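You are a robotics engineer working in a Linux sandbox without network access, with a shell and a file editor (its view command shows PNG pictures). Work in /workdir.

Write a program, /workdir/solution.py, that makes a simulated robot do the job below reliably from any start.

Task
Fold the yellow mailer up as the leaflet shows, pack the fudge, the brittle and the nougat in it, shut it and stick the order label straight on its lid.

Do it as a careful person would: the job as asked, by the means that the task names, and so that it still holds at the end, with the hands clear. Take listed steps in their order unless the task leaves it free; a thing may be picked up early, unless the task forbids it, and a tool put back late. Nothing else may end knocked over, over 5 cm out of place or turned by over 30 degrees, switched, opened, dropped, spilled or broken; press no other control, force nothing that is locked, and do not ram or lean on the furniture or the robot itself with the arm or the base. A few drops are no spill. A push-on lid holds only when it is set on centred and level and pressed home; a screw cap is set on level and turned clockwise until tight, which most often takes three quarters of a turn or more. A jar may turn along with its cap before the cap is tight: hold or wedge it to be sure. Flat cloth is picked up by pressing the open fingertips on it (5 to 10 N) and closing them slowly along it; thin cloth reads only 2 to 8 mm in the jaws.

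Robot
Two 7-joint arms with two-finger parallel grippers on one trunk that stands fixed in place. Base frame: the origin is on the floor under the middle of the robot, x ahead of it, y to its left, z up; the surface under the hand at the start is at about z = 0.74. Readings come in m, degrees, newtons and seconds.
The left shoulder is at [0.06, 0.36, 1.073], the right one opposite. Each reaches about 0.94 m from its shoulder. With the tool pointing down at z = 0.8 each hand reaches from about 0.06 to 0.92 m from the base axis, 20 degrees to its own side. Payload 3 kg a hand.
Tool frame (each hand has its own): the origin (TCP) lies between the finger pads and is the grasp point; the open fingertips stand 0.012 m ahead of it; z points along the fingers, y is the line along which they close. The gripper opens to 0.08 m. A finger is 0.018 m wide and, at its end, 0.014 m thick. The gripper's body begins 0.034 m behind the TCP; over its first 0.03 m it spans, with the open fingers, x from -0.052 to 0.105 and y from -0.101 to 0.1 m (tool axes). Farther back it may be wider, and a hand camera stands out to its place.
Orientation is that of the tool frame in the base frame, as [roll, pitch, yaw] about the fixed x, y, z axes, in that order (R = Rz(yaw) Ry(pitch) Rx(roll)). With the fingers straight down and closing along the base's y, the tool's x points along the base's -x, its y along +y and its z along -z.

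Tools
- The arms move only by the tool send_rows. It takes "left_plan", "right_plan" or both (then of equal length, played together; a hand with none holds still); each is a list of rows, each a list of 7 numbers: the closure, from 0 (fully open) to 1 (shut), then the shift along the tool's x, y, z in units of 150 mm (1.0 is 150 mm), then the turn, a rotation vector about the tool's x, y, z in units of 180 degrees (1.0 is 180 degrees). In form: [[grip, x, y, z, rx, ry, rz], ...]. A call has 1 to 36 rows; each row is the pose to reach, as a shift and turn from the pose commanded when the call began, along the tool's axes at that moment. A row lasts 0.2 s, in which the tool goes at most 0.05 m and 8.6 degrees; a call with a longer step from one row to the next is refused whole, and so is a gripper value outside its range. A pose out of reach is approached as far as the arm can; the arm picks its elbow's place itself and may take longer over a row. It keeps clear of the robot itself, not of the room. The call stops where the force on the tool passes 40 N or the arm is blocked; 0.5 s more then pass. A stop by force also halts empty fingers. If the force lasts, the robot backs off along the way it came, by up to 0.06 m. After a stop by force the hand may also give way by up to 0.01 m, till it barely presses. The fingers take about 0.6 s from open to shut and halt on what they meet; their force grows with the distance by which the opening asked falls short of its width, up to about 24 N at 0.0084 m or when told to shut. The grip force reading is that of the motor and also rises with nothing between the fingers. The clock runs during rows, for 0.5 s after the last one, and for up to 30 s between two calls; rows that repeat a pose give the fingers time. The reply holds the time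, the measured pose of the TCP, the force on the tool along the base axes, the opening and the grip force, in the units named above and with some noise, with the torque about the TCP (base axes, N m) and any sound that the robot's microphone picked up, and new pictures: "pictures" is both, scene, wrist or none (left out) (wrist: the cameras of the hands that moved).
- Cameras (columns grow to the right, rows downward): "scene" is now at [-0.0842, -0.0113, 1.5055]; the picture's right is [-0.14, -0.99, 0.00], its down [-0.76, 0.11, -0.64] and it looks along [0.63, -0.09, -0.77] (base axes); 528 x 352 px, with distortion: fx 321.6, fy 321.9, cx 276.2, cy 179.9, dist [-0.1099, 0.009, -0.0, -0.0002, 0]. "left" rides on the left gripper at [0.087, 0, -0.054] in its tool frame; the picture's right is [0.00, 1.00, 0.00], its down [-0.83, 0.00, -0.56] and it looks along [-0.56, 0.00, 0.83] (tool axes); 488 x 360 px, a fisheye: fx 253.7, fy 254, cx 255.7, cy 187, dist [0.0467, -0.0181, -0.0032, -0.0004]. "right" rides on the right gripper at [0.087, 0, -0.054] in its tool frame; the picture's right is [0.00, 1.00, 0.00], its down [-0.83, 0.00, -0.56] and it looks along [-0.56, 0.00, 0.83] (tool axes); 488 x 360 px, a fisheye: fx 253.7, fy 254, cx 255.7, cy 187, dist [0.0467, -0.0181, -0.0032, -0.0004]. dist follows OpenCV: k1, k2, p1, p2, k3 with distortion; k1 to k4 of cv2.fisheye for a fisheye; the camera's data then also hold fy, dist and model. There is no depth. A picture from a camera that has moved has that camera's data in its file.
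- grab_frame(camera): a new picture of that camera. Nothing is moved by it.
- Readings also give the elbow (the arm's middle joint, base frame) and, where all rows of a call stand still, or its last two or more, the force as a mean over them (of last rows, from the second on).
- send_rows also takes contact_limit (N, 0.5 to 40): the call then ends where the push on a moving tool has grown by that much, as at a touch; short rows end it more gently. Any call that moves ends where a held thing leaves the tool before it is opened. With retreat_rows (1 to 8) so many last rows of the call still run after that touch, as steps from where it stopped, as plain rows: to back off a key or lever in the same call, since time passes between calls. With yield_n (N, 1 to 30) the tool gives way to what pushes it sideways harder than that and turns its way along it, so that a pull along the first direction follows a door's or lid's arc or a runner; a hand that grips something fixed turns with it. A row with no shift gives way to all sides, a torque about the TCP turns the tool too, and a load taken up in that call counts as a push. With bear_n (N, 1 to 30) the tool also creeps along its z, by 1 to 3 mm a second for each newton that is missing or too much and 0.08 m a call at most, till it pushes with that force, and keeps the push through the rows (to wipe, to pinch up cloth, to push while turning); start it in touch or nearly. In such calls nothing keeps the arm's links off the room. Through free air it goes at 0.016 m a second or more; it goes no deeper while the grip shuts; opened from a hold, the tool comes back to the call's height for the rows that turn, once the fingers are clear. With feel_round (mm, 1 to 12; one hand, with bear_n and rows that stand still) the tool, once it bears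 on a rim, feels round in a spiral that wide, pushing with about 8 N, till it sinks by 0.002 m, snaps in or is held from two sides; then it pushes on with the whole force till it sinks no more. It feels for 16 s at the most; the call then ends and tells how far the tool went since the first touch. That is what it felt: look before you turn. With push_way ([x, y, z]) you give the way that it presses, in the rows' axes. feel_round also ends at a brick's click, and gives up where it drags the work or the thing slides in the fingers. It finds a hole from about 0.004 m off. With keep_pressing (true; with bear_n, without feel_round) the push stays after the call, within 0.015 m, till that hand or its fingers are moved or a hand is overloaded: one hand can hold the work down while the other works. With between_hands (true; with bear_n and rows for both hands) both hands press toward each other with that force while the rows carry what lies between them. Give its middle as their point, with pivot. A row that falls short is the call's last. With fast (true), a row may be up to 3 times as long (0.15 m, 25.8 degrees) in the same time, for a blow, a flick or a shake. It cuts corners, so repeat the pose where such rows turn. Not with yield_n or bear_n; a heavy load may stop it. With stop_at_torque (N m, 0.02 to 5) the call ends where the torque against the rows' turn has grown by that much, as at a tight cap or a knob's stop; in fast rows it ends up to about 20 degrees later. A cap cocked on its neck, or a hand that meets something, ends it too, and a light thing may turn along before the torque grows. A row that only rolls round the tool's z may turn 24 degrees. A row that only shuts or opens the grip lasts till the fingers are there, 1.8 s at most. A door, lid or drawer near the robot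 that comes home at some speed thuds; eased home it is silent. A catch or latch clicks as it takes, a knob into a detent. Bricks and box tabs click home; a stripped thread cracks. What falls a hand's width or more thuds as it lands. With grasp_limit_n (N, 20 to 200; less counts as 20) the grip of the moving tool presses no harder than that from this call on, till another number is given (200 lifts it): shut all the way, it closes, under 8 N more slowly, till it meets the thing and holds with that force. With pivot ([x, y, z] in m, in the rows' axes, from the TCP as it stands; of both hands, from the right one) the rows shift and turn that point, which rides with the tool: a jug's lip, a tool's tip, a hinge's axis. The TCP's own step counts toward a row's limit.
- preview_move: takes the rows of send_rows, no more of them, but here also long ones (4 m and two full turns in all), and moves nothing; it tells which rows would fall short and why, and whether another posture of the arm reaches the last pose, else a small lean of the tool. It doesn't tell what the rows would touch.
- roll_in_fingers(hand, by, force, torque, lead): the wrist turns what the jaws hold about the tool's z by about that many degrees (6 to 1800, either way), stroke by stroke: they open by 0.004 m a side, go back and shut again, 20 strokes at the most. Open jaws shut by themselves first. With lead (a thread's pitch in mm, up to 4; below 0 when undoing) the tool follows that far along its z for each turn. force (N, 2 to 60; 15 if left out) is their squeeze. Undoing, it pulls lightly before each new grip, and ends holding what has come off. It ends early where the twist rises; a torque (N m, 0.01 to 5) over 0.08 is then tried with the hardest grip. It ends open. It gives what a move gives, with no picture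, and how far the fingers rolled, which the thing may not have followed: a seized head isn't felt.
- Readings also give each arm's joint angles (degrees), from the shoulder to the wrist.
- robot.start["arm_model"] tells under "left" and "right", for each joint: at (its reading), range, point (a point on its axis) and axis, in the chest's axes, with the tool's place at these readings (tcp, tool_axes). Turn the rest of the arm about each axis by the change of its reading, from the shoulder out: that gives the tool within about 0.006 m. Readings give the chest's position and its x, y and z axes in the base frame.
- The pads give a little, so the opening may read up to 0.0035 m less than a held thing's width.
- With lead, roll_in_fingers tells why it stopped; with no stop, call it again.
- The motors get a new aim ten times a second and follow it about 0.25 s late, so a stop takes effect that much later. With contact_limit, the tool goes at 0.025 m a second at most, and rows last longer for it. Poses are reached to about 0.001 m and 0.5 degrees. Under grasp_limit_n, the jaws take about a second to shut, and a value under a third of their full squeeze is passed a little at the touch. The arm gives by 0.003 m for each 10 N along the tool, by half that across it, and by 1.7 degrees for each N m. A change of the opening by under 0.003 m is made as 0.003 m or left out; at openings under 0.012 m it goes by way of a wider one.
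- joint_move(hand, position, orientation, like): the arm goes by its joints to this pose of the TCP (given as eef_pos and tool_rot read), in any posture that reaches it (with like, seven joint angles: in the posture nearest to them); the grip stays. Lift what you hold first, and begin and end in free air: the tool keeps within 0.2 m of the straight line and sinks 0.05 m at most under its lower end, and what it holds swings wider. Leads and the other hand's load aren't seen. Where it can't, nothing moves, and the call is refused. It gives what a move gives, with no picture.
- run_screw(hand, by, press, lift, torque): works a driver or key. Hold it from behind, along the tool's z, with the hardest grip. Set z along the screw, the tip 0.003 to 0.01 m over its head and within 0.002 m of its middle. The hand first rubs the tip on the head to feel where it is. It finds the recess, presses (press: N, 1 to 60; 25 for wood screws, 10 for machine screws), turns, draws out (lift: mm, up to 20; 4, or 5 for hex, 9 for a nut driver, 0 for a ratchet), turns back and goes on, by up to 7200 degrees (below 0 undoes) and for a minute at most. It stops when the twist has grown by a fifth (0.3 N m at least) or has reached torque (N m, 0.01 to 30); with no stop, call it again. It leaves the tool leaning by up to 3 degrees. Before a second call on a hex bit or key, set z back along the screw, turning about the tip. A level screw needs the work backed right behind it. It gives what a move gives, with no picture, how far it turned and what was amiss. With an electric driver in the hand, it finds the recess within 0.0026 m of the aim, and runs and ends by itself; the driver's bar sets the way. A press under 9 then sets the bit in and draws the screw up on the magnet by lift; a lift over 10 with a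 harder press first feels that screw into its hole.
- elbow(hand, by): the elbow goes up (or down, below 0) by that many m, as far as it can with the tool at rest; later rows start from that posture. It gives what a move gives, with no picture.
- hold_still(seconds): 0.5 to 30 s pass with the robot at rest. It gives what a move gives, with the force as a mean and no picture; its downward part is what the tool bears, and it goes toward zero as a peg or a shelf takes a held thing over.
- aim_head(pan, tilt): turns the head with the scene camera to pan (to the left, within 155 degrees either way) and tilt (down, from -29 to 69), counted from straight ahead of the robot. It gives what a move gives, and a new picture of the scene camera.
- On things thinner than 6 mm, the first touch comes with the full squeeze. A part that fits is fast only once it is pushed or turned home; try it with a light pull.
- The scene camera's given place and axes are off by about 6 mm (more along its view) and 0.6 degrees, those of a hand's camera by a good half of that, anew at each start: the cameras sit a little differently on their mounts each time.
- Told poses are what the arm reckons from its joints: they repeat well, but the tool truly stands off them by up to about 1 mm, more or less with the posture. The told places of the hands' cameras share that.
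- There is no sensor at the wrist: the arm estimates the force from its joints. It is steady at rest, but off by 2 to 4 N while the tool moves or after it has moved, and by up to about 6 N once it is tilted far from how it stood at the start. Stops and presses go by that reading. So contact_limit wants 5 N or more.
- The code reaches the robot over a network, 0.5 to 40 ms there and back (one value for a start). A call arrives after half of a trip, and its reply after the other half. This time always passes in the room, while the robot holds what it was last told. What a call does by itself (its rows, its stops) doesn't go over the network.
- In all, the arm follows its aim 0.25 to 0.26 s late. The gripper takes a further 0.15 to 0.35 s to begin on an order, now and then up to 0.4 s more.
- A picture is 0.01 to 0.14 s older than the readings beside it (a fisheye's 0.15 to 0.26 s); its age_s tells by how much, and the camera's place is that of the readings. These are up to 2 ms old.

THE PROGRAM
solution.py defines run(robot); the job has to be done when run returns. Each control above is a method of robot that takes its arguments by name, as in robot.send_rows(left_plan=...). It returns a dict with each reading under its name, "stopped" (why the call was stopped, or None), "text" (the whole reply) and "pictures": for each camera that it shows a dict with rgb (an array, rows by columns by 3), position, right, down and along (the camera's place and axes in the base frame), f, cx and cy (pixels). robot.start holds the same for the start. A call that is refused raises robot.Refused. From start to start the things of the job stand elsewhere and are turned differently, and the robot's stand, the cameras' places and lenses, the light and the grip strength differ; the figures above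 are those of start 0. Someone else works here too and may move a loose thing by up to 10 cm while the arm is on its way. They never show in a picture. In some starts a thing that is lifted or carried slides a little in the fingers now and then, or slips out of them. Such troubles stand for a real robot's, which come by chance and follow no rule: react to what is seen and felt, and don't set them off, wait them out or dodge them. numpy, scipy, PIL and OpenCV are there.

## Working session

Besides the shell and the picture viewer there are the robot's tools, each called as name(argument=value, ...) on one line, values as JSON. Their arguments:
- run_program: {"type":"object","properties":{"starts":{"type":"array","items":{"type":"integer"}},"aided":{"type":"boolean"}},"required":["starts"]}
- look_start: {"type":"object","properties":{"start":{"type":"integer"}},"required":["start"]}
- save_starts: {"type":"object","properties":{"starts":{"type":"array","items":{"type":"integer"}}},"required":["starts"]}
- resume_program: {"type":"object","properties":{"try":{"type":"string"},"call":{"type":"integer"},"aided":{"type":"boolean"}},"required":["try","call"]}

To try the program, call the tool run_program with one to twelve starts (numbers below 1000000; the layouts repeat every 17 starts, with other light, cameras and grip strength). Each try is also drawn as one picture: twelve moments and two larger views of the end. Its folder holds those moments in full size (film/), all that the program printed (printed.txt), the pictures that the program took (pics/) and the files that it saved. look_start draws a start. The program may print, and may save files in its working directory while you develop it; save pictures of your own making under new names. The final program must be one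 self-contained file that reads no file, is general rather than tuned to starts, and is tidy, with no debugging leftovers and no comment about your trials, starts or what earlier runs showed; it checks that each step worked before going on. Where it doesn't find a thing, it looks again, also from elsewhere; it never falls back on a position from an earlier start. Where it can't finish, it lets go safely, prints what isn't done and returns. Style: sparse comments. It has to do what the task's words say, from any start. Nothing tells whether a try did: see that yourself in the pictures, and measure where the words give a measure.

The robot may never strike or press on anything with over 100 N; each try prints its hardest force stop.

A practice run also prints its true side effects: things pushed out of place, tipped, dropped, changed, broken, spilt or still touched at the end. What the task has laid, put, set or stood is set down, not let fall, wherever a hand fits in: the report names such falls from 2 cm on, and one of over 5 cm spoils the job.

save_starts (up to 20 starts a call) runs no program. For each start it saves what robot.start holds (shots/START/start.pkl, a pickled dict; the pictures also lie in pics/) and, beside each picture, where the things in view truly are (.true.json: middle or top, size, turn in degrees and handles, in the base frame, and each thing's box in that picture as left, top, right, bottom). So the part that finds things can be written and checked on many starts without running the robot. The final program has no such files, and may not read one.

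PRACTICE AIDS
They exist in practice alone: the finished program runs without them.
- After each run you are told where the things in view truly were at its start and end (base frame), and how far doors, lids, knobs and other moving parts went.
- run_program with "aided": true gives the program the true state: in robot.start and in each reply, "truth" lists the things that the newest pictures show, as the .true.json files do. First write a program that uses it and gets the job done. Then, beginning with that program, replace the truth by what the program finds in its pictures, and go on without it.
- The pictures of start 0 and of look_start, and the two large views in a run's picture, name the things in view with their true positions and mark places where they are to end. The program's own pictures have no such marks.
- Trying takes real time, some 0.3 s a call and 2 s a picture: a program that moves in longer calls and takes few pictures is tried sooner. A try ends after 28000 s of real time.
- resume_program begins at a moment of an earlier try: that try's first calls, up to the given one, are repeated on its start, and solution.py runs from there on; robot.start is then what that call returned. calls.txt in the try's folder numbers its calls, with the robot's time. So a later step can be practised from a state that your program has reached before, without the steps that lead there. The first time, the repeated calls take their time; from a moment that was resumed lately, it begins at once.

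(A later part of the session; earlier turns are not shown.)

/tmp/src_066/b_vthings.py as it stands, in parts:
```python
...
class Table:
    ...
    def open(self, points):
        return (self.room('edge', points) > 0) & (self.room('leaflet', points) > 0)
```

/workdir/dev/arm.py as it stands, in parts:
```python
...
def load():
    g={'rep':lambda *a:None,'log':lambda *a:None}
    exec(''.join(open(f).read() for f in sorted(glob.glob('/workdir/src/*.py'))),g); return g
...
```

```bash
cd /workdir; cat src/f_job.py; sed -n 60,239p src/b_vision.py
```

```text
HIGH = TABLE + 265
ASIDE = {hand: Pose((400, -480 * SIDE[hand], 1030), 180, gap=80) for hand in HANDS}


def span(name, low, high):
    return [{name: t} for t in arc(low, high, 7)]


def distances(places, points):
    return KDTree(points[:, :2]).query(places[:, :2])[0]


def apart(A, B):
    return np.linalg.norm(A.o - B.o) + 2.5 * abs(wrap(A.yaw - B.yaw))


def elbows_for(hand, frame):
    """Close to the shoulder, an arm needs its elbow out."""
    return np.interp(np.linalg.norm((frame.o - SHOULDER[hand])[:2]), (440, 520), (40, 0))


class Cell:
    """The arms and cameras, and what they have found out about the table."""

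    def __init__(self, robot):
        self.robot, self.arms = robot, Arms(robot)
        self.mounts = {camera: np.zeros(7) for camera in ('scene', *HANDS)}
        self.box = self.table = self.label = self.holder = None
        self.sweets = {}

    def views(self, *cameras):
        self.arms.wait(0.5)
        return [View(self.robot.grab_frame(camera=camera)['pictures'][camera], self.mounts[camera]) for camera in cameras]

    def station(self, hand):
        x, y, _ = self.box.frame.o if self.box else (500, 0, 0)
        return Pose((np.clip(x, 430, 590), y - 230 * SIDE[hand], HIGH), -90 * SIDE[hand], gap=80)

    def travel(self, targets, elbows=None, direct=False):
        """Takes hands up and apart, turns them where they have room, and brings them down on their targets."""
        a, ways = self.arms, {}

        def above(hand, pose, other):
            spread = max(0, 260 - SIDE[hand] * (other.p[1] - pose.p[1])) / len(targets)
            return [pose.but((0, 0, np.clip(HIGH - pose.p[2], 0, 40))),
                    Pose((pose.p[0], pose.p[1] - SIDE[hand] * spread, max(pose.p[2], HIGH)), pose.az, gap=pose.gap)]

        def leg(first, **options):
            moving = {hand: way[first:first + 2] for hand, way in ways.items() if any(
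                np.linalg.norm(q.p - a.aim[hand].p) + abs(wrap(q.az - a.aim[hand].az)) > 0.1 for q in way[first:first + 2])}
            if moving:
                a.play(moving, **options)
        for hand, target in targets.items():
            now, other = a.aim[hand], OTHER[hand]
            if now.p[2] < HIGH - 5 and np.linalg.norm(now.p - target.p) < 40 and np.trace(now.R.T @ target.R) > 2.9:
                ways[hand] = [now] * 5 + [target]
                continue
            near, over = above(hand, target, targets.get(other, a.aim[other]))
            turn_at = over if direct or abs(wrap(target.az - now.az)) < 30 else over.but(p=self.station(hand).p)
            ways[hand] = [*above(hand, now, a.aim[other]), turn_at, over, near, target]
        leg(0)
        leg(2, step=90, swing=20, fast=True)
        for hand in targets:
            if elbows is not None and a.aim[hand].p[2] > HIGH - 5:
                a.repose(hand, elbows)
        leg(4)
        for hand in targets if elbows is not None else ():
            a.correct(hand)

    def withdraw(self):
        """Lets go of whatever the fingers hold and draws both hands back, the one that holds the mailer last."""
        a = self.arms
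        order = sorted(HANDS, key=lambda hand: (hand == self.holder, -a.aim[hand].p[2]))
        for hand in order:
            for _ in range(3):
                with suppress(Blocked):
                    pose = a.aim[hand]
                    if pose.p[2] < HIGH - 10:
                        u, v, _ = self.box.frame.local(pose.p)
                        off = self.box.frame.R @ (70 * np.sign(u) * (abs(u) > 112), 70 * np.sign(v) * (abs(v) > 72), 0)
                        pose = pose.but((0, 0, 3), gap=np.clip(a.gap(hand) + 10, 22, 80))
                        off = off + (0, 0, 8) if off.any() and pose.p[2] > TABLE + 24 else -50 * pose.R[:, 2]
                        a.go(hand, *[pose] * 4, pose.but(off), pose.but(off + (0, 0, 75)), step=12)
                    break
        self.holder = None
        for hand in order:
            with suppress(Blocked):
                self.travel({hand: self.station(hand).but(az=a.aim[hand].az)})
            a.repose(hand, 25, self.station(hand))

    def let_go(self):
        if self.holder:
            hand, self.holder = self.holder, None
            release(self.arms, self.box.frame, hand)

    def persist(self, action, *arguments, tries=3):
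        """Plays the action anew, from free hands, when it is cut short."""
        for _ in range(tries - 1):
            try:
                return action(*arguments)
            except Blocked as trouble:
                log('BLOCKED', trouble)
                self.withdraw()
        return action(*arguments)

    def watch(self, *guesses):
        def action():
            self.travel({hand: self.station(hand) for hand in HANDS if hand != self.holder})
            self.look(*guesses)
        self.persist(action)

    def look(self, *guesses, cameras=('scene', *HANDS)):
        """Finds the mailer anew. Each guess lists the states that some of its creases may be in."""
        views = self.views(*cameras)
        box, share = track(views, self.box, guesses)
        box, share = seen(self, views, guesses, box, share)
        if share < 0.5:
            raise Blocked('the mailer is not in sight')
        self.box = box

    def perform(self, gesture, *arguments, elbows=38):
        """Brings the hands to where a gesture begins, makes sure that the mailer is still there, and plays it."""
        for _ in range(4):
            B, rehearsal = self.box.frame, Rehearsal({self.holder: self.arms.aim[self.holder]} if self.holder else {})
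            gesture(rehearsal, B, *arguments)
            firsts = {hand: next(step[hand] for step in rehearsal.steps if hand in step) for hand in rehearsal.aim if hand != self.holder}
            idle = {hand: self.station(hand) for hand in HANDS if hand != self.holder and hand not in firsts}
            self.travel({hand: pose for hand, pose in idle.items() if self.arms.aim[hand].p[2] < HIGH - 5})
            self.travel(firsts, elbows)
            if not self.holder:
                self.look(cameras=('scene', *firsts))
            if apart(B, self.box.frame) > 40:
                raise Blocked('the mailer has been moved')
            if apart(B, self.box.frame) < 10:
                rep(self.arms, '== ' + gesture.__name__ + str(arguments))
                return gesture(self.arms, self.box.frame, *arguments)
        raise Blocked('the mailer does not lie still')

    def survey(self):
        """Finds the flat mailer, calibrates the cameras on it and maps the table."""
        for pan in (None, 0, 20, -20):
            self.travel(ASIDE, direct=True)
            if pan is not None:
                self.robot.aim_head(pan=pan, tilt=52)
            scene, = views = self.views('scene')
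            self.box = find_blank(scene)
            if not self.box:
                continue
            x, y, _ = self.box.frame.world((0, 48, 0))
            for dx, dy, z, az, lean in ((-100, 150, 980, 170, 0), (0, 140, 1010, 0, -25), (0, 150, 960, 90, 0)):
                self.arms.play({hand: [Pose((np.clip(x, 480, 560) + dx, y - dy * SIDE[hand], z), -az * SIDE[hand], (lean, 0))]
                                for hand in HANDS}, step=90, swing=20, fast=True)
                views += self.views(*HANDS)
            self.box, share = calibrate(views, self.box)
            self.table = Table(scene, self.box)
            self.label = find_label(scene, self.table.open)
            surveyed(self, views, share)
            if share > 0.85 and self.label:
                self.table.add_feeder(self.label)
                self.note_sweets([scene])
                return
        raise Failed('the mailer and the label feeder were not both found')

    def outside(self, points):
        u, v, _ = np.moveaxis(self.box.frame.local(points), -1, 0)
        return self.table.open(points) & ((abs(u) > 100) | (abs(v) > 62))

    def note_sweets(self, views, names=SWEETS):
        for name in names:
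            for view in views:
                found = find_sweet(view, name, self.outside)
                if found:
                    self.sweets[name] = found
                    break

    def locate(self, name):
        """Finds a sweet with the head camera, else with the left hand's from round the mailer."""
        for x, y in ((None, None), (400, 480), (480, 330), (680, 330), (480, 0), (650, 0)):
            if x:
                self.travel({'left': Pose((x, y, HIGH + 25), 180, gap=80), 'right': ASIDE['right']})
            self.sweets.pop(name, None)
            self.note_sweets(self.views('scene', 'left'), [name])
            if name in self.sweets:
                return
        raise Failed(f'the {name} is not to be found')

    def grips(self, name):
        """The ways to take a sweet, best first: cost, the hand's bearing and the width between the jaws."""
        F, ways = self.sweets[name], []
        card = np.vstack([face[0] for face in self.box.faces()])
        card = card[card[:, 2] > TABLE + 8]
        others = [G for other, G in self.sweets.items() if other != name]
        for turned in (0, 90, 180, 270):
            az, width = F.yaw + turned, SWEETS[name][2] if turned % 180 else 40
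            pose = sweet_grip(F, az, 7, min(width + 26, 80))
            cost = Sweep(lambda a, _: a.go('left', pose.but(-F.o * (1, 1, 0)))).cost(self.table, F.o[None], 0, wanted=12, rim=0)[0]
            points = hand_points(pose)
            if len(card):
                cost += excess(-np.linalg.norm(points[:, None] - card, axis=2).min(), -30, 6)
            for G in others:
                cost += excess(-np.max(abs(G.local(points[-4:])[:, :2]) - (37, 20), 1).min(), -4, 2)
            ways.append((cost + 6 * (width > 40) + abs(wrist_turn('left', F.o, az)) / 300, az, width))
        return sorted(ways)

    def take(self, name):
        """Looks at the sweet from right above it and picks it up. Returns the hand's bearing and the width held."""
        a = self.arms
        self.locate(name)
        for _ in range(5):
            F, (_, az, width) = self.sweets[name], self.grips(name)[0]
            hover = sweet_grip(F, az, 100, 80)
            if np.linalg.norm(a.aim['left'].p - hover.p) < 60 and abs(wrap(a.aim['left'].az - az)) < 45:
                a.go('left', hover)
            else:
                self.travel({'left': hover}, 12)
            view, = self.views('left')
            found = find_sweet(view, name, self.outside, ROOM.sub(*F.o[:2]), 130)
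            sighted(self, name, view, found)
            if not found:
                self.locate(name)
                continue
            self.sweets[name] = found
            if np.linalg.norm(found.o - F.o) < 12 and abs(wrap(found.yaw - F.yaw, 180)) < 20:
                az += wrap(found.yaw - az, 90)
                pick(a, found, 'left', az, width)
                return az, width
        raise Blocked(f'the {name} does not lie still')

    def set_aside(self, name, taken, az, width):
        """Sets the held sweet down where it is clear of the points taken and easy to pick up again."""
        here, places = self.sweets[name], spots(ROOM, np.arange(300, 760, 15), np.arange(100, 760, 15)).reshape(-1, 3)
        others = np.array([G.o for other, G in self.sweets.items() if other != name] + [(0, 0, 0)])
        reach = np.linalg.norm((places - SHOULDER['left'])[:, :2], axis=1)
        cost = (excess(-distances(places, taken), -130, 20) + excess(-distances(places, others), -110, 8) +
                excess(-self.table.room('edge', places), -55, 6) + excess(-self.table.room('leaflet', places), -140, 12) +
                excess(reach, 650, 20) + excess(-reach, -350, 20) + excess(-places[:, 1], -430, 120) +
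                np.linalg.norm(places - here.o, axis=1) / 300)
        there = Frame(places[cost.argmin()], here.yaw)
        set_down(self.arms, there, 'left', az, width)
        self.sweets[name] = there

    def clear(self, taken):
        """Moves the sweets that lie near any of these points."""
        self.note_sweets(self.views('scene'), list(self.sweets))
        for name in sorted(self.sweets, key=lambda name: -self.sweets[name].o[1]):
            outline = self.sweets[name].world([(u, v, 0) for u in (-37, 0, 37) for v in (-20, 20)])
            if distances(outline, taken).min() < 28:
                self.let_go()
                self.set_aside(name, taken, *self.take(name))

    def move_mailer(self, key, frames):
        self.let_go()
        if key:
            hand, side = key
            self.travel({OTHER[hand]: ASIDE[OTHER[hand]]})
            self.perform(pinch_front, hand, side, 8, 0, elbows=15)
            self.arms.go(hand, *[clamp(F, side) for F in frames[1:]], step=20, swing=6); rep(self.arms, 'dragged')
            self.box = self.box.but(frames[-1])
            release(self.arms, self.box.frame, hand)
            return self.watch()
        while frames:
            last = max([0] + [i for i, F in enumerate(frames) if apart(F, frames[0]) < 125 and abs(wrap(F.yaw - frames[0].yaw)) < 31])
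            self.perform(shove, frames[last], elbows=25)
            self.box, frames = self.box.but(frames[last]), frames[last + 1:]
            self.watch()

    def bring(self, goals):
        """Moves the mailer to where one of the goals has room, clears the sweets from there and returns the goal's key."""
        def costs(frame):
            return {key: goal.cost_at(self.table, frame) for key, goal in goals.items()}
        enough = 1.5
        for _ in range(3):
            if min(costs(self.box.frame).values()) < enough:
                break
            holds = {None: Sweep(lambda a, B: None, self.box.folds)} if self.box.folds['front'] < 60 else {
                (hand, side): Sweep(lambda a, B: a.go(hand, clamp(B, side)), self.box.folds) for hand in HANDS for side in (1, -1)}
            hold, frames = plan_drag(self.table, self.box, goals.values(), holds)
            ends = costs(frames[-1])
            enough = min(ends.values()) + 2
            planned(self, hold, frames, ends, min(costs(self.box.frame).values()))
            if min(costs(self.box.frame).values()) > enough:
                self.clear(np.vstack([holds[hold].low_points(F) for F in frames] + [goals[min(ends, key=ends.get)].low_points(frames[-1])]))
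                self.move_mailer(hold, frames)
        key = min(goals, key=costs(self.box.frame).get)
        self.clear(goals[key].low_points(self.box.frame))
        return key

    def hold(self, gesture, *arguments, hand, elbows=38):
        if self.holder != hand:
            self.let_go()
            self.perform(gesture, *arguments, elbows=elbows)
            self.holder = hand
            fold, point = turn(self.folds.get(name, 0) * np.array([*axis, 0])), np.array([*point, 0])
            R, origin = placed[name] = R @ fold, origin + R @ (point - fold @ point)
            faces.append((RIMS[name][0] @ R.T + origin, RIMS[name][1] @ R.T, R[:, 2]))
        return faces


def sample(image, pixels, outside=0):
    x, y = (np.float32(pixels[..., i]).reshape(len(pixels), -1) for i in (0, 1))
    values = cv2.remap(image, x, y, cv2.INTER_LINEAR, borderValue=outside)
    return values.reshape(pixels.shape[:-1] + image.shape[2:])


def coolness(rgb):
    return (rgb[..., 2] - rgb[..., 0]) / (rgb.sum(2) + 30)


class View:
    """A picture, balanced on the table's blue. `mount` is its camera's shift, turn and edge bias against what is told."""

    def __init__(self, picture, mount):
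        self.picture, self.mount = picture, mount
        self.place = 1000 * np.array(picture['position'])
        self.axes = np.array([picture[k] for k in ('right', 'down', 'along')]).T
        rgb = np.float32(picture['rgb'])
        cool = coolness(cv2.blur(rgb, (5, 5)))
        table = cool >= 0.7 * np.percentile(np.r_[cool[cool > 0.03], 0.1], 70)
        self.rgb = rgb * np.float32((100, 126, 160) / np.median(rgb[table], 0)) if table.mean() > 0.03 else rgb
        soft = cv2.GaussianBlur(self.rgb, (0, 0), 0.6)
        self.hue, self.saturation, self.value = cv2.cvtColor(soft / 160, cv2.COLOR_RGB2HSV).transpose(2, 0, 1)
        self.blue = np.float32((coolness(soft) > 0.075) & (abs(self.hue - 215) < 30))
        self.yellow = np.float32((abs(self.hue - 48) < 12) & (self.saturation > 0.5) & (self.value > 0.15))
        self.yellowness = self.rgb[..., :2].min(2) - self.rgb[..., 2]

    def project(self, points):
        d = ((points - self.place) @ self.axes - self.mount[:3]) @ turn(self.mount[3:6])
        c, k = self.picture, self.picture['dist']
        radius = np.hypot(d[..., 0], d[..., 1]) + 1e-9
        t = np.minimum(np.arctan2(radius, d[..., 2]), 1.3 if c['model'] == 'fisheye' else 1.0)
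        if c['model'] == 'fisheye':
            xy = d[..., :2] * (t * np.polyval([*k[3::-1], 1], t * t) / radius)[..., None]
        else:
            xy = d[..., :2] * (np.tan(t) / radius)[..., None]
            r2 = (xy * xy).sum(-1, keepdims=True)
            skew = np.array([k[3], k[2]])
            xy = xy * (np.polyval([k[4], k[1], k[0], 1], r2) + 2 * xy @ skew[:, None]) + r2 * skew
        return xy * (c['f'], c['fy']) + (c['cx'], c['cy'])

    def plan(self, image, frame, u, v, h):
        """The image as a map of the level plane at height h, with rows along u and columns along v."""
        return sample(image, self.project(frame.world(np.stack(np.broadcast_arrays(u[:, None], v, h), -1))))

    def lit(self, faces, thickness):
        return np.vstack([p + np.sign((self.place - p[0]) @ face) * face * thickness / 2 for p, _, face in faces])

    def mask(self, faces):
        mask = np.zeros(self.blue.shape, np.uint8)
        ends = np.cumsum([len(face[0]) for face in faces])
        for outline in np.split(np.int32(self.project(self.lit(faces, CARD)) * 8), ends[:-1]):
            cv2.fillPoly(mask, [outline], 1, shift=3)
        return mask

    def match(self, faces):
        return float(((self.yellow - self.blue) * self.mask(faces)).sum())

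    def edges(self, faces, thickness, reach, shade, inside, outside):
        """Which outline points show as an edge within reach pixels, where, the normals there, and how many should."""
        points, normals = self.lit(faces, thickness), np.vstack([face[1] for face in faces])
        planes = np.vstack([np.cross(n, face) for _, n, face in faces])
        at = self.project(points)
        along = self.project(points + planes) - at
        across = along[:, ::-1] * (1, -1) / (np.linalg.norm(along, axis=1, keepdims=True) + 1e-9)
        across *= np.sign(((self.project(points + normals) - at) * across).sum(1, keepdims=True))
        bare = sample(np.float32(self.mask(faces)), at[:, None] + across[:, None] * [[2.5], [5]], 1).max(1) < 0.5
        steps = np.arange(-reach - 5, reach + 5.1, 0.5)
        lines = at[:, None] + across[:, None] * steps[:, None]
        profile, ins, outs = (sample(image, lines) for image in (shade, inside, outside))
        drop = profile[:, 8:-12] - profile[:, 12:-8]
        good = drop * (ins[:, 6:-14] > 0.5) * (np.maximum(outs[:, 15:-5], outs[:, 20:]) > 0.5)
        good *= 1 - 0.4 * abs(steps[10:-10]) / reach
        best = good.argmax(1)
        k = np.flatnonzero(bare & (good.max(1) > 12) & (best > 0) & (best < drop.shape[1] - 1))
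        a, b, c = (drop[k, best[k] + i] for i in (-1, 0, 1))
        shift = steps[10 + best[k]] + np.clip(0.25 * (c - a) / np.maximum(2 * b - a - c, 1e-3), -0.5, 0.5)
        due = bare & (sample(np.maximum(inside, outside), lines[:, [len(steps) // 2 - 6, len(steps) // 2 + 6]]).min(1) > 0.5)
        return k, at[k] + across[k] * shift[:, None], across[k], due


def fit(views, faces, start, spread, thickness, images, reaches=(10, 6, 4, 3, 3)):
    """Fits the outline faces(x) to the edges in the views. Returns x, its errors and the share of edges that agree."""
    x = np.array(start, float)
    for reach in reaches:
        now = faces(x)
        found = [view.edges(now, thickness, reach, *images(view)) for view in views]

        def misses(y):
            shape = faces(y)
            return [((view.project(view.lit(shape, thickness)[k]) - at) * across).sum(1) + view.mount[6]
                    for view, (k, at, across, _) in zip(views, found)]
        miss = np.concatenate(misses(x))
        J = np.array([(np.concatenate(misses(x + d)) - miss) / 0.01 for d in 0.01 * np.eye(len(x))]).T
        step, prior = np.zeros(len(x)), 1 / np.square(spread)
        for scale in np.geomspace(reach, reach / 5, 6):
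            weights = 0.5 / (1 + np.square((miss + J @ step) / scale))
            H = J.T * weights @ J + np.diag(prior)
            step = -np.linalg.solve(H, J.T @ (weights * miss) + prior * (x - start))
        x += step
    near = sum((due[k] & (abs(m) < 1.5)).sum() for m, (k, _, _, due) in zip(misses(x), found))
    return x, np.sqrt(np.diag(np.linalg.inv(H))), near / max(sum(f[3].sum() for f in found), 40)


def card_images(view):
    return view.yellowness, view.yellow, view.blue


def slide(views, box, reach, swing):
    """The nearby place at which the mailer covers the most yellow and the least table."""
    for step, by in ((15, 6), (5, 2), (2, 1)):
        faces = box.faces()
        points = np.vstack([np.vstack([0.9 * p[::3] + 0.1 * p.mean(0), 0.5 * (p[::8] + p.mean(0))]) for p, _, _ in faces])
        middle = points.mean(0) * (1, 1, 0)
        line = np.arange(-(reach // step), reach // step + 1) * step
        shifts = np.array([(x, y, 0) for x in line for y in line])
        angles = np.arange(-(swing // by), swing // by + 1) * by
        scores = np.array([sum(sample(view.yellow - view.blue, view.project(
            (points - middle) @ spin(a).T + middle + shifts[:, None])).sum(1) for view in views) for a in angles])
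        i, j = np.unravel_index(np.argmax(scores - 0.01 * (abs(angles)[:, None] + abs(shifts).sum(1))), scores.shape)
        box = box.but(Frame(spin(angles[i]) @ (box.frame.o - middle) + middle + shifts[j], box.frame.yaw + angles[i]))
        reach, swing = step, by
    return box


def refine(views, box, loose):
    """The mailer fitted to the views with the creases in `loose` free, and the share of its edges that agree."""
    def shaped(x):
        return box.but(Frame((*x[:2], TABLE), x[2]), dict(zip(loose, x[3:])))
    start = [*box.frame.o[:2], box.frame.yaw, *(box.folds[name] for name in loose)]
    x, _, share = fit(views, lambda x: shaped(x).faces(), start, [20, 20, 10, *loose.values()], CARD, card_images)
    return shaped(x), share


def calibrate(views, box):
    """Fits the flat mailer and all the cameras' mounts together."""
    mounts = list({id(view.mount): view.mount for view in views}.values())
    spread = [(4, 4, 4, 0.5, 0.5, 0.5, 0.3)] * len(mounts)

    def faces(x):
        for mount, values in zip(mounts, x[3:].reshape(-1, 7)):
            mount[:] = values
        return Mailer(Frame((*x[:2], TABLE), x[2])).faces()
    start = np.r_[box.frame.o[:2], box.frame.yaw, np.zeros(7 * len(mounts))]
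    x, _, share = fit(views, faces, start, np.r_[30, 30, 10, np.ravel(spread)], CARD, card_images, (16, 10, 6, 4, 3, 3))
    return Mailer(Frame((*x[:2], TABLE), x[2])), share


def find_blank(view):
    x, y = np.arange(100, 1000, 5.), np.arange(-700, 700, 5.)
    blobs, count = ndimage.label(ndimage.binary_opening(view.plan(view.yellow, ROOM, x, y, CARD) > 0.5, iterations=2))
    sizes = np.bincount(blobs.ravel(), minlength=2)[1:] * 25
    if sizes.max() < 40000:
        return None
    i, j = np.mean(np.nonzero(blobs == sizes.argmax() + 1), 1)
    return slide([view], Mailer(Frame((x[0] + 5 * i, y[0] + 5 * j - 50, TABLE), 0)), 45, 180)


def track(views, box, guesses):
    """Follows the mailer from its last known state, with a wider search if it is not found close by."""
    loose = {**dict.fromkeys(box.folds, 2), **{name: 15 for guess in guesses for name in guess[0]}}
    best = box, -1

    def choose(box):
        for guess in guesses:
            box = max((box.but(folds=folds) for folds in guess), key=lambda b: sum(view.match(b.faces()) for view in views))
        return box
    box = choose(box)
    for reach, swing in ((0, 0), (30, 6), (135, 42)):
        found = refine(views, choose(slide(views, box, reach, swing)) if reach else box, loose)
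        best = max(best, found, key=lambda pair: pair[1])
        if best[1] > 0.8:
            break
    return best
```

```bash
cd /workdir; for s in 8 13 15 16; do echo "--- $s"; RUN=066 W=150 ./lg $s '^look|^####|packed|^label|^sweet|BLOCK|STOP' | awk '/#### fold the side/{f=1} f' | sed -E 's/ call [0-9]+//; s/ (rfe|lfe)=[0-9\/]+//g' | cut -c1-120; done
```

```text
--- 8
#### fold the side walls done,, t=714.6,
look#37 t=718.1 share=0.98 [-0.5,-0.1,-0.2]
sweet#38 fudge [0.1,-1.0,-1.0]
packed fudge [40,-5.0,11] -90 0
look#40 t=747.4 share=0.98 [-0.4,0.9,-0.3]
sweet#41 brittle [0.9,1.6,-1.0]
packed brittle [-42,-3.0,11] -90 0
look#43 t=774.1 share=0.97 [-0.8,0.7,-0.2]
sweet#44 nougat [0.6,1.7,0.0]
packed nougat [-0.0,-4.0,11] -90 0
#### pack the sweets done,, t=801.2,
look#46 t=810.4 share=0.94 [-1.9,1.1,-0.2]
look#47 t=857.0 share=0.93 [-1.3,1.6,-0.1] l=-5/-6 llw=88
look#48 t=868.0 share=0.96 [-0.0,1.7,-0.5] rwt=93/87
look#49 t=912.5 share=0.97 [-1.1,2.1,-0.5] l=-5/-6 rlw=105 rwt=93/87
look#50 t=933.1 share=0.98 [-0.8,2.0,-0.6] l=-12/-12 tf=61 rwt=93/87
look#51 t=968.8 share=0.99 [-1.2,0.3,-0.2] l=87/91 tf=81 rlw=105/91 rwt=93/87
#### shut the mailer done,, t=968.8,
look#52 t=972.9 share=0.99 [-1.2,0.7,-0.2]
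label#53 share=0.93 [-1.0,1.3,-0.4] [320,111,-21]
look#54 t=991.9 share=0.99 [-1.4,1.0,-0.6] l=86/91 rwt=93/87
look#55 t=1004.4 share=0.98 [-1.1,0.8,-0.0] l=85/91 rlw=105/91 rwt=94/87
look#56 t=1016.6 share=0.89 [0.3,0.4,-0.7] tf=81/88 rlw=105/91 rwt=92/87
look#57 t=1045.0 share=0.99 [-1.1,0.4,-0.2] l=86/92 tf=82/88 rlw=105/91 rwt=93/87
label#58 share=0.79 [-0.6,0.3,-0.5] [23,0.8,0.7]
look#59 t=1054.0 share=0.93 [-1.0,2.4,-0.4] tf=82/88 rlw=105/91 rwt=93/87
#### stick the label on done,, t=1085.1,
--- 13
#### fold the side walls done,, t=694.8,
look#38 t=699.0 share=0.99 [-0.4,0.6,-0.8]
sweet#39 fudge [-1.8,0.1,-1.0]
packed fudge [41,-5.7,11] -90 0
look#41 t=728.7 share=0.98 [0.6,2.6,-0.7]
sweet#42 brittle [-2.2,-1.8,0.0]
packed brittle [-42,-3.3,11] 89 0
look#44 t=761.1 share=0.98 [-0.0,2.0,-0.7]
sweet#45 nougat [-2.0,-1.8,0.0]
STOP stopped in row 8 (left hand): the held thing left the tool off 32 779.5 rlw=16 <539,-38 y-89 t0>  L[0.2,-0.0,1.3] l
BLOCKED stopped in row 8 (left hand): the held thing left the tool
look#46 t=791.5 share=0.99 [-0.1,0.6,-0.8]
sweet#47 nougat [-1.3,-1.3,0.0]
packed nougat [-0.1,-4.0,11] 89 0
#### pack the sweets done,, t=816.1,
look#49 t=823.6 share=0.97 [-1.3,2.0,-0.8]
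look#50 t=870.2 share=0.97 [-0.4,1.9,0.4] l=-4/-4 llw=90
look#51 t=880.7 share=0.98 [1.1,1.5,0.0]
look#52 t=926.7 share=0.97 [-0.1,2.0,-0.4] l=-4/-4 rlw=90
look#53 t=947.2 share=0.98 [0.0,1.8,-0.5] l=-12/-12 tf=61 liw=93/88
look#54 t=982.4 share=0.99 [-0.9,0.5,-0.2] l=112/91 tf=85
#### shut the mailer done,, t=982.4,
look#55 t=986.3 share=0.96 [-2.0,-0.1,0.7]
label#56 share=0.93 [-1.4,0.8,-0.5] [361,-184,23]
look#57 t=1000.5 share=0.98 [-0.7,1.4,0.2] rwt=94/88
look#58 t=1011.6 share=0.98 [-0.3,-0.2,0.1] l=107/91 rwt=94/88
look#59 t=1026.8 share=0.96 [1.2,-0.1,-0.1] l=107/91 rwt=94/88 lbe=82/90 liw=94/88
look#60 t=1054.8 share=0.99 [-0.1,0.3,-0.2] l=109/91 rwt=94/88 lbe=81/90 liw=93/88
label#61 share=0.83 [-0.6,0.7,-0.5] [26,1.0,-0.2]
look#62 t=1063.8 share=0.99 [-0.1,2.2,-0.3] l=109/91 rwt=94/88 liw=96/88
#### stick the label on done,, t=1094.6,
--- 15
#### fold the side walls done,, t=600.1,
look#29 t=603.7 share=0.97 [-0.1,0.7,-0.4]
sweet#30 fudge [-0.7,-0.1,0.0]
packed fudge [42,-3.9,11] 89 0
look#32 t=632.3 share=0.98 [-0.3,1.9,-0.3] rwt=93/88
sweet#33 brittle [-0.6,0.4,1.0]
packed brittle [-41,-0.1,11] -90 0
look#35 t=661.4 share=0.97 [-0.3,1.8,-0.3]
sweet#36 nougat [-0.0,-1.0,-2.0]
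packed nougat [-0.2,-3.0,11] -89 0
#### pack the sweets done,, t=686.4,
look#38 t=695.1 share=0.95 [-1.9,2.2,-0.5]
look#39 t=745.9 share=0.96 [-1.2,1.4,0.5] l=-4/-4 rwt=94/89 llw=87
look#40 t=760.6 share=0.95 [1.0,2.5,0.2] rwt=94/87
look#41 t=807.2 share=0.94 [0.6,2.2,-0.2] l=-5/-4 rlw=90 rwt=93/87
look#42 t=828.4 share=0.92 [0.7,1.8,-0.1] l=-12/-12 tf=57 rwt=93/87
look#43 t=866.6 share=0.99 [-0.8,0.4,-0.2] l=120/91 tf=98 rwt=94/87
#### shut the mailer done,, t=866.6,
look#44 t=870.5 share=0.97 [-1.1,0.8,0.2]
label#45 share=0.95 [-1.2,1.2,-0.1] [456,45,-10]
look#46 t=882.5 share=1.00 [-1.7,1.5,-0.6] rwt=96/87
look#47 t=893.7 share=0.96 [-1.7,0.7,-0.2] rwt=97/87
look#48 t=908.1 share=0.95 [-0.6,0.6,-0.3] l=118/91 tf=98/88 rwt=96/87
look#49 t=937.6 share=0.99 [-1.2,0.4,-0.2] l=119/91 tf=98/88 rwt=94/87
label#50 share=0.78 [-1.1,0.6,-0.4] [23,1.9,-0.2]
look#51 t=947.5 share=0.99 [-2.5,2.6,-0.2] l=119/91 tf=98/88 rwt=96/87
#### stick the label on done,, t=978.3,
--- 16
#### fold the side walls done,, t=694.9,
look#37 t=698.4 share=0.99 [1.2,-0.9,-0.2]
sweet#38 fudge [-1.1,-0.1,0.0]
packed fudge [42,-4.7,11] 89 0
look#40 t=730.3 share=0.98 [1.0,-0.1,-0.2]
sweet#41 brittle [-2.1,-0.4,0.0]
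packed brittle [-42,-6.3,11] -90 0
look#43 t=757.9 share=0.97 [1.0,0.2,-0.1]
sweet#44 nougat [0.6,-0.4,0.0]
packed nougat [0.9,-4.0,11] -90 0
#### pack the sweets done,, t=782.1,
look#46 t=789.5 share=0.96 [-1.0,0.5,-0.2]
look#47 t=840.1 share=0.97 [0.7,0.1,-0.1] l=-2/-3 llw=117
look#48 t=850.5 share=0.99 [0.8,1.3,-0.5] rwt=96/91 llw=117/88
look#49 t=896.6 share=0.95 [1.2,0.7,-0.5] l=-3/-3 rlw=90 llw=116/88
look#50 t=919.9 share=0.95 [1.2,1.3,-0.7] l=-11/-12 tf=59 llw=116/88
look#51 t=956.5 share=0.99 [0.8,-0.2,-0.0] l=116/91 tf=84 llw=116/89
#### shut the mailer done,, t=956.5,
look#52 t=960.3 share=0.97 [0.1,0.1,-0.2]
label#53 share=0.93 [0.4,0.8,0.4] [352,61,3.6]
look#54 t=973.2 share=0.99 [-0.8,0.1,-0.4] l=116/91 rwt=97/91 riw=96/88
look#55 t=984.3 share=0.96 [-0.2,0.0,0.1] l=116/91 riw=95/88
look#56 t=996.5 share=0.95 [1.3,-0.6,-0.3] l=117/91 tf=83/88 riw=94/88 lbe=84/90 llw=116/89
look#57 t=1025.4 share=0.98 [0.5,-0.1,0.0] l=117/91 tf=83/88 lbe=82/90 llw=116/89
label#58 share=0.99 [0.4,0.4,0.4] [24,1.0,0.3]
look#59 t=1034.0 share=0.98 [-0.8,2.4,-0.1] l=116/91 tf=82/88 rwt=97/91 riw=96/88 llw=116/89 liw=93/88
#### stick the label on done,, t=1064.8,
```

```bash
cd /workdir; python - <<'E'
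import pickle,glob,numpy as np
from PIL import Image
ims=[]
for s,ns in ((8,(58,59)),(13,(61,62)),(15,(50,51)),(16,(58,59))):
    d=pickle.load(open(f'runs/066_start{s}/look{ns[0]:03d}.pkl','rb'))
    ims.append(Image.fromarray(np.uint8(d['views'][0][0]['rgb'])))
c=Image.new('RGB',(488*4,360*2))
for i,m in enumerate(ims): c.paste(m,(488*i,0))
for i,s in enumerate((8,13,15,16)):
    f=sorted(glob.glob(f'runs/066_start{s}/film/*'))
    if i==0: print(f)
    m=Image.open(f[-1]).convert('RGB'); print(m.size); c.paste(m.resize((488,360)),(488*i,360))
c.save('v/a.png')
E
cat src/b_vthings.py | sed -n 1,75p
```

```text
['runs/066_start8/film/00_0s.png', 'runs/066_start8/film/01_105s.png', 'runs/066_start8/film/02_282s.png', 'runs/066_start8/film/03_405s.png', 'runs/066_start8/film/04_563s.png', 'runs/066_start8/film/05_671s.png', 'runs/066_start8/film/06_715s.png', 'runs/066_start8/film/07_776s.png', 'runs/066_start8/film/08_933s.png', 'runs/066_start8/film/09_974s.png', 'runs/066_start8/film/10_1017s.png', 'runs/066_start8/film/11_1101s.png']
(640, 400)
(640, 400)
(640, 400)
(640, 400)


SWEETS = {'fudge': (350, 21, 74), 'brittle': (25, 11, 70), 'nougat': (130, 45, 66)}
LABEL = rim(rectangle(-28, 28, -40, 40), 3)
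FEEDER = 75


def spots(frame, u, v):
    return frame.world(np.stack(np.broadcast_arrays(u[:, None], v, 0), -1))


def best_match(layers, masks, allowed, near, u, v, size, angles):
    """Turns and shifts a template over the layers; masks(u, v) gives its regions and their weights for each layer."""
    line = np.arange(-(size // (u[1] - u[0])), size // (u[1] - u[0]) + 1) * (u[1] - u[0])
    grid = np.stack(np.meshgrid(line, line, indexing='ij'), -1)
    best = 0, None
    for yaw in angles:
        kernels = [sum(w * m / m.sum() for w, m in regions) for regions in masks(*(grid @ spin(yaw)[:2, :2]).transpose(2, 0, 1))]
        score = allowed * sum(cv2.filter2D(np.float32(layer), -1, kernel) for layer, kernel in zip(layers, kernels))
        i, j = np.unravel_index(score.argmax(), score.shape)
        if score[i, j] > best[0]:
            best = score[i, j], near.sub(u[i], v[j], yaw)
    return best


def find_sweet(view, name, where, near=ROOM, reach=None):
    """A frame on the middle of the sweet with u along it, or None. `where` tells at which points it may lie."""
    u, v = (np.arange(-reach, reach, 1.5),) * 2 if reach else (np.arange(150, 1000, 3.), np.arange(-750, 850, 3.))
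    colours = {k: (abs(wrap(view.hue - hue)) < width) * np.clip(5 * view.saturation - 1, 0, 1)
               for k, (hue, width, _) in SWEETS.items()}
    thing = (1 - view.blue) * (1 - view.yellow)
    layers = [view.plan(np.float32(image), near, u, v, 10) for image in (thing, 2 * colours[name] - sum(colours.values()))]
    length = SWEETS[name][2] / 2

    def masks(u, v):
        body, wide = (abs(u) < length + 2) & (abs(v) < 22), (abs(u) < length + 12) & (abs(v) < 32)
        return [(1, body), (-0.9, wide & ~body)], [(1, body & ((abs(u) > length - 8) | (abs(v) > 12))), (-0.7, wide & ~body)]
    coloured = ndimage.uniform_filter(layers[1], int(76 / (u[1] - u[0]))) > 0.03
    score, found = best_match(layers, masks, coloured & where(spots(near, u, v)), near, u, v, 60, range(0, 180, 3 if reach else 10))
    return found if score > 0.75 else None


def paper_images(view):
    paper = np.float32((view.saturation < 0.33) & (view.value > 0.62)) * (1 - view.blue)
    return view.rgb.min(2), paper, 1 - paper


def fit_label(view, frame, h):
    """The label's frame, with v away from its barcode, and the share of its edges that agree."""
    def face(x):
        placed = Frame((*x[:2], TABLE), x[2])
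        return [(placed.world(LABEL[0] + (0, 0, h)), LABEL[1] @ placed.R.T, np.array([0, 0, 1.]))]
    x, _, share = fit([view], face, [*frame.o[:2], frame.yaw], [20, 20, 15], 0, paper_images, (20, 12, 6, 4, 3))
    return Frame((*x[:2], TABLE), x[2]), share


def find_label(view, where):
    """The label's frame on its feeder, or None."""
    x, y = np.arange(150, 1000, 4.), np.arange(-850, 750, 4.)
    dark = np.float32(view.value < 0.55)
    layers = [view.plan(image, ROOM, x, y, FEEDER) for image in (paper_images(view)[1] * (1 - dark), dark, view.blue)]

    def masks(u, v):
        paper, case = (abs(u) < 28) & (abs(v) < 40), (abs(u) < 60) & (abs(v - 43) < 59)
        around = (abs(u) < 80) & (abs(v - 33) < 90) & ~paper & ~case
        return [(1, paper)], [(1, case & ~paper), (-0.2, around)], [(0.4, around)]
    score, found = best_match(layers, masks, where(spots(ROOM, x, y)), ROOM, x, y, 132, range(0, 360, 5))
    return found if score > 1.5 else None


def largest(mask, least=0):
    blobs, _ = ndimage.label(mask)
    sizes = np.bincount(blobs.ravel(), minlength=2)[1:]
    return np.isin(blobs, 1 + np.flatnonzero(sizes >= max(least * sizes.max(), 1) if least else sizes == max(sizes.max(), 1)))
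```

View /workdir/v/a.png

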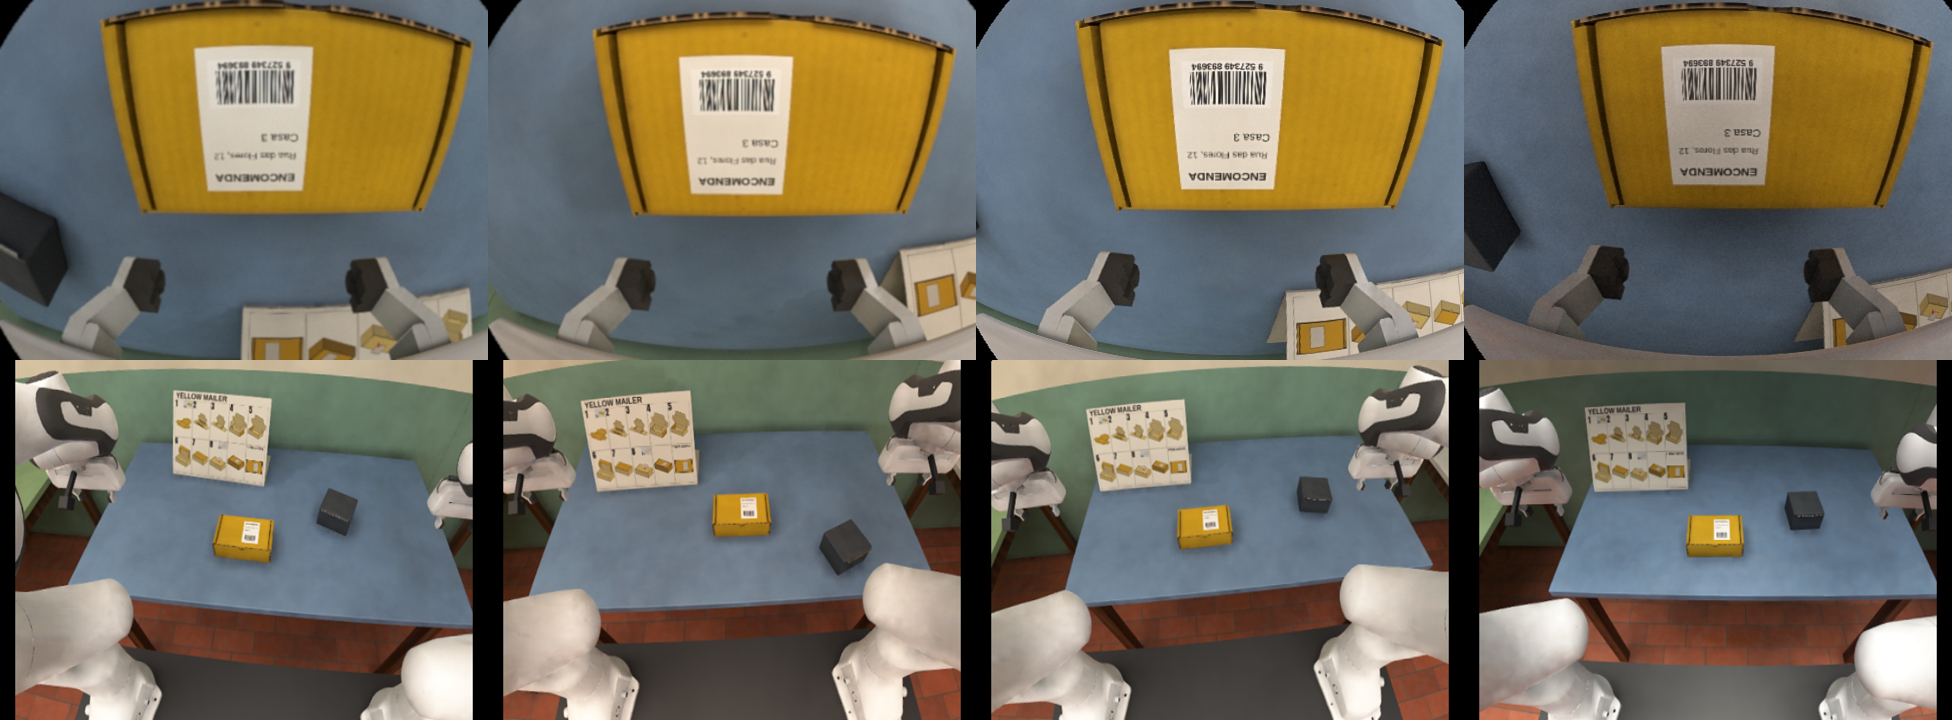

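```bash
cd /workdir; ls; wc -l src/*.py dev/dbg.py; cat mk; cat fk; cat lg
```

```text
__pycache__
dev
fk
lf
lg
mk
pics
runs
shots
solution.py
src
start0
v
  227 src/a_motion.py
  239 src/b_vision.py
  110 src/b_vthings.py
  254 src/c_fold.py
  197 src/d_lid.py
  101 src/e_plan.py
  294 src/f_job.py
  240 src/g_steps.py
   73 dev/dbg.py
 1735 total
#!/bin/bash
cd /workdir; cat src/a_motion.py src/b_vision.py src/b_vthings.py src/[c-z]_*.py dev/dbg.py "$@" > solution.py; python dev/check.py solution.py
#!/bin/bash
cd /workdir; R=${R:-061}; f(){ for s in "$@"; do echo "== $s: $(python dev/fake.py /workdir/runs/${R}_start$s/cell0.pkl 2>&1 | sed -E 's/rt=[0-9]+ //; s/ now [0-9.]+//; s/plan //; s/None //g; s/\(.(left|right)., -?1\) //' | awk '/^  !/{printf "\n%s",$0;next}{printf "%s ",$0}')"; done; }
a=("$@"); n=$(( ($#+1)/2 )); f ${a[@]:0:n} > /tmp/f1 & f ${a[@]:n} > /tmp/f2; wait; cat /tmp/f1 /tmp/f2
#!/bin/bash
# lg START [regex]: log of the latest run on that start (RUN=nnn for another)
d=$(ls -d /workdir/runs/${RUN}*_start$1 | tail -1); echo $d
grep -E "${2:-.}" $d/log.txt | grep -v '^  ' | sed -E 's/ out of reach, approached as far as the arm can//; s/; the commanded pose is now the measured one//; s/ \(the readings are from after the stop\)//; s/the arm would meet //g; s/ degrees//g; s/short by //g; s/ rt=[0-9]+//; s/\/nan//g' | if [ -z "$P" ]; then sed -E 's/ g[0-9.\/]+//g; s/ ([LR])\[[^]]*\] F/ \1/g'; else cat; fi | cut -c1-${W:-190}
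```

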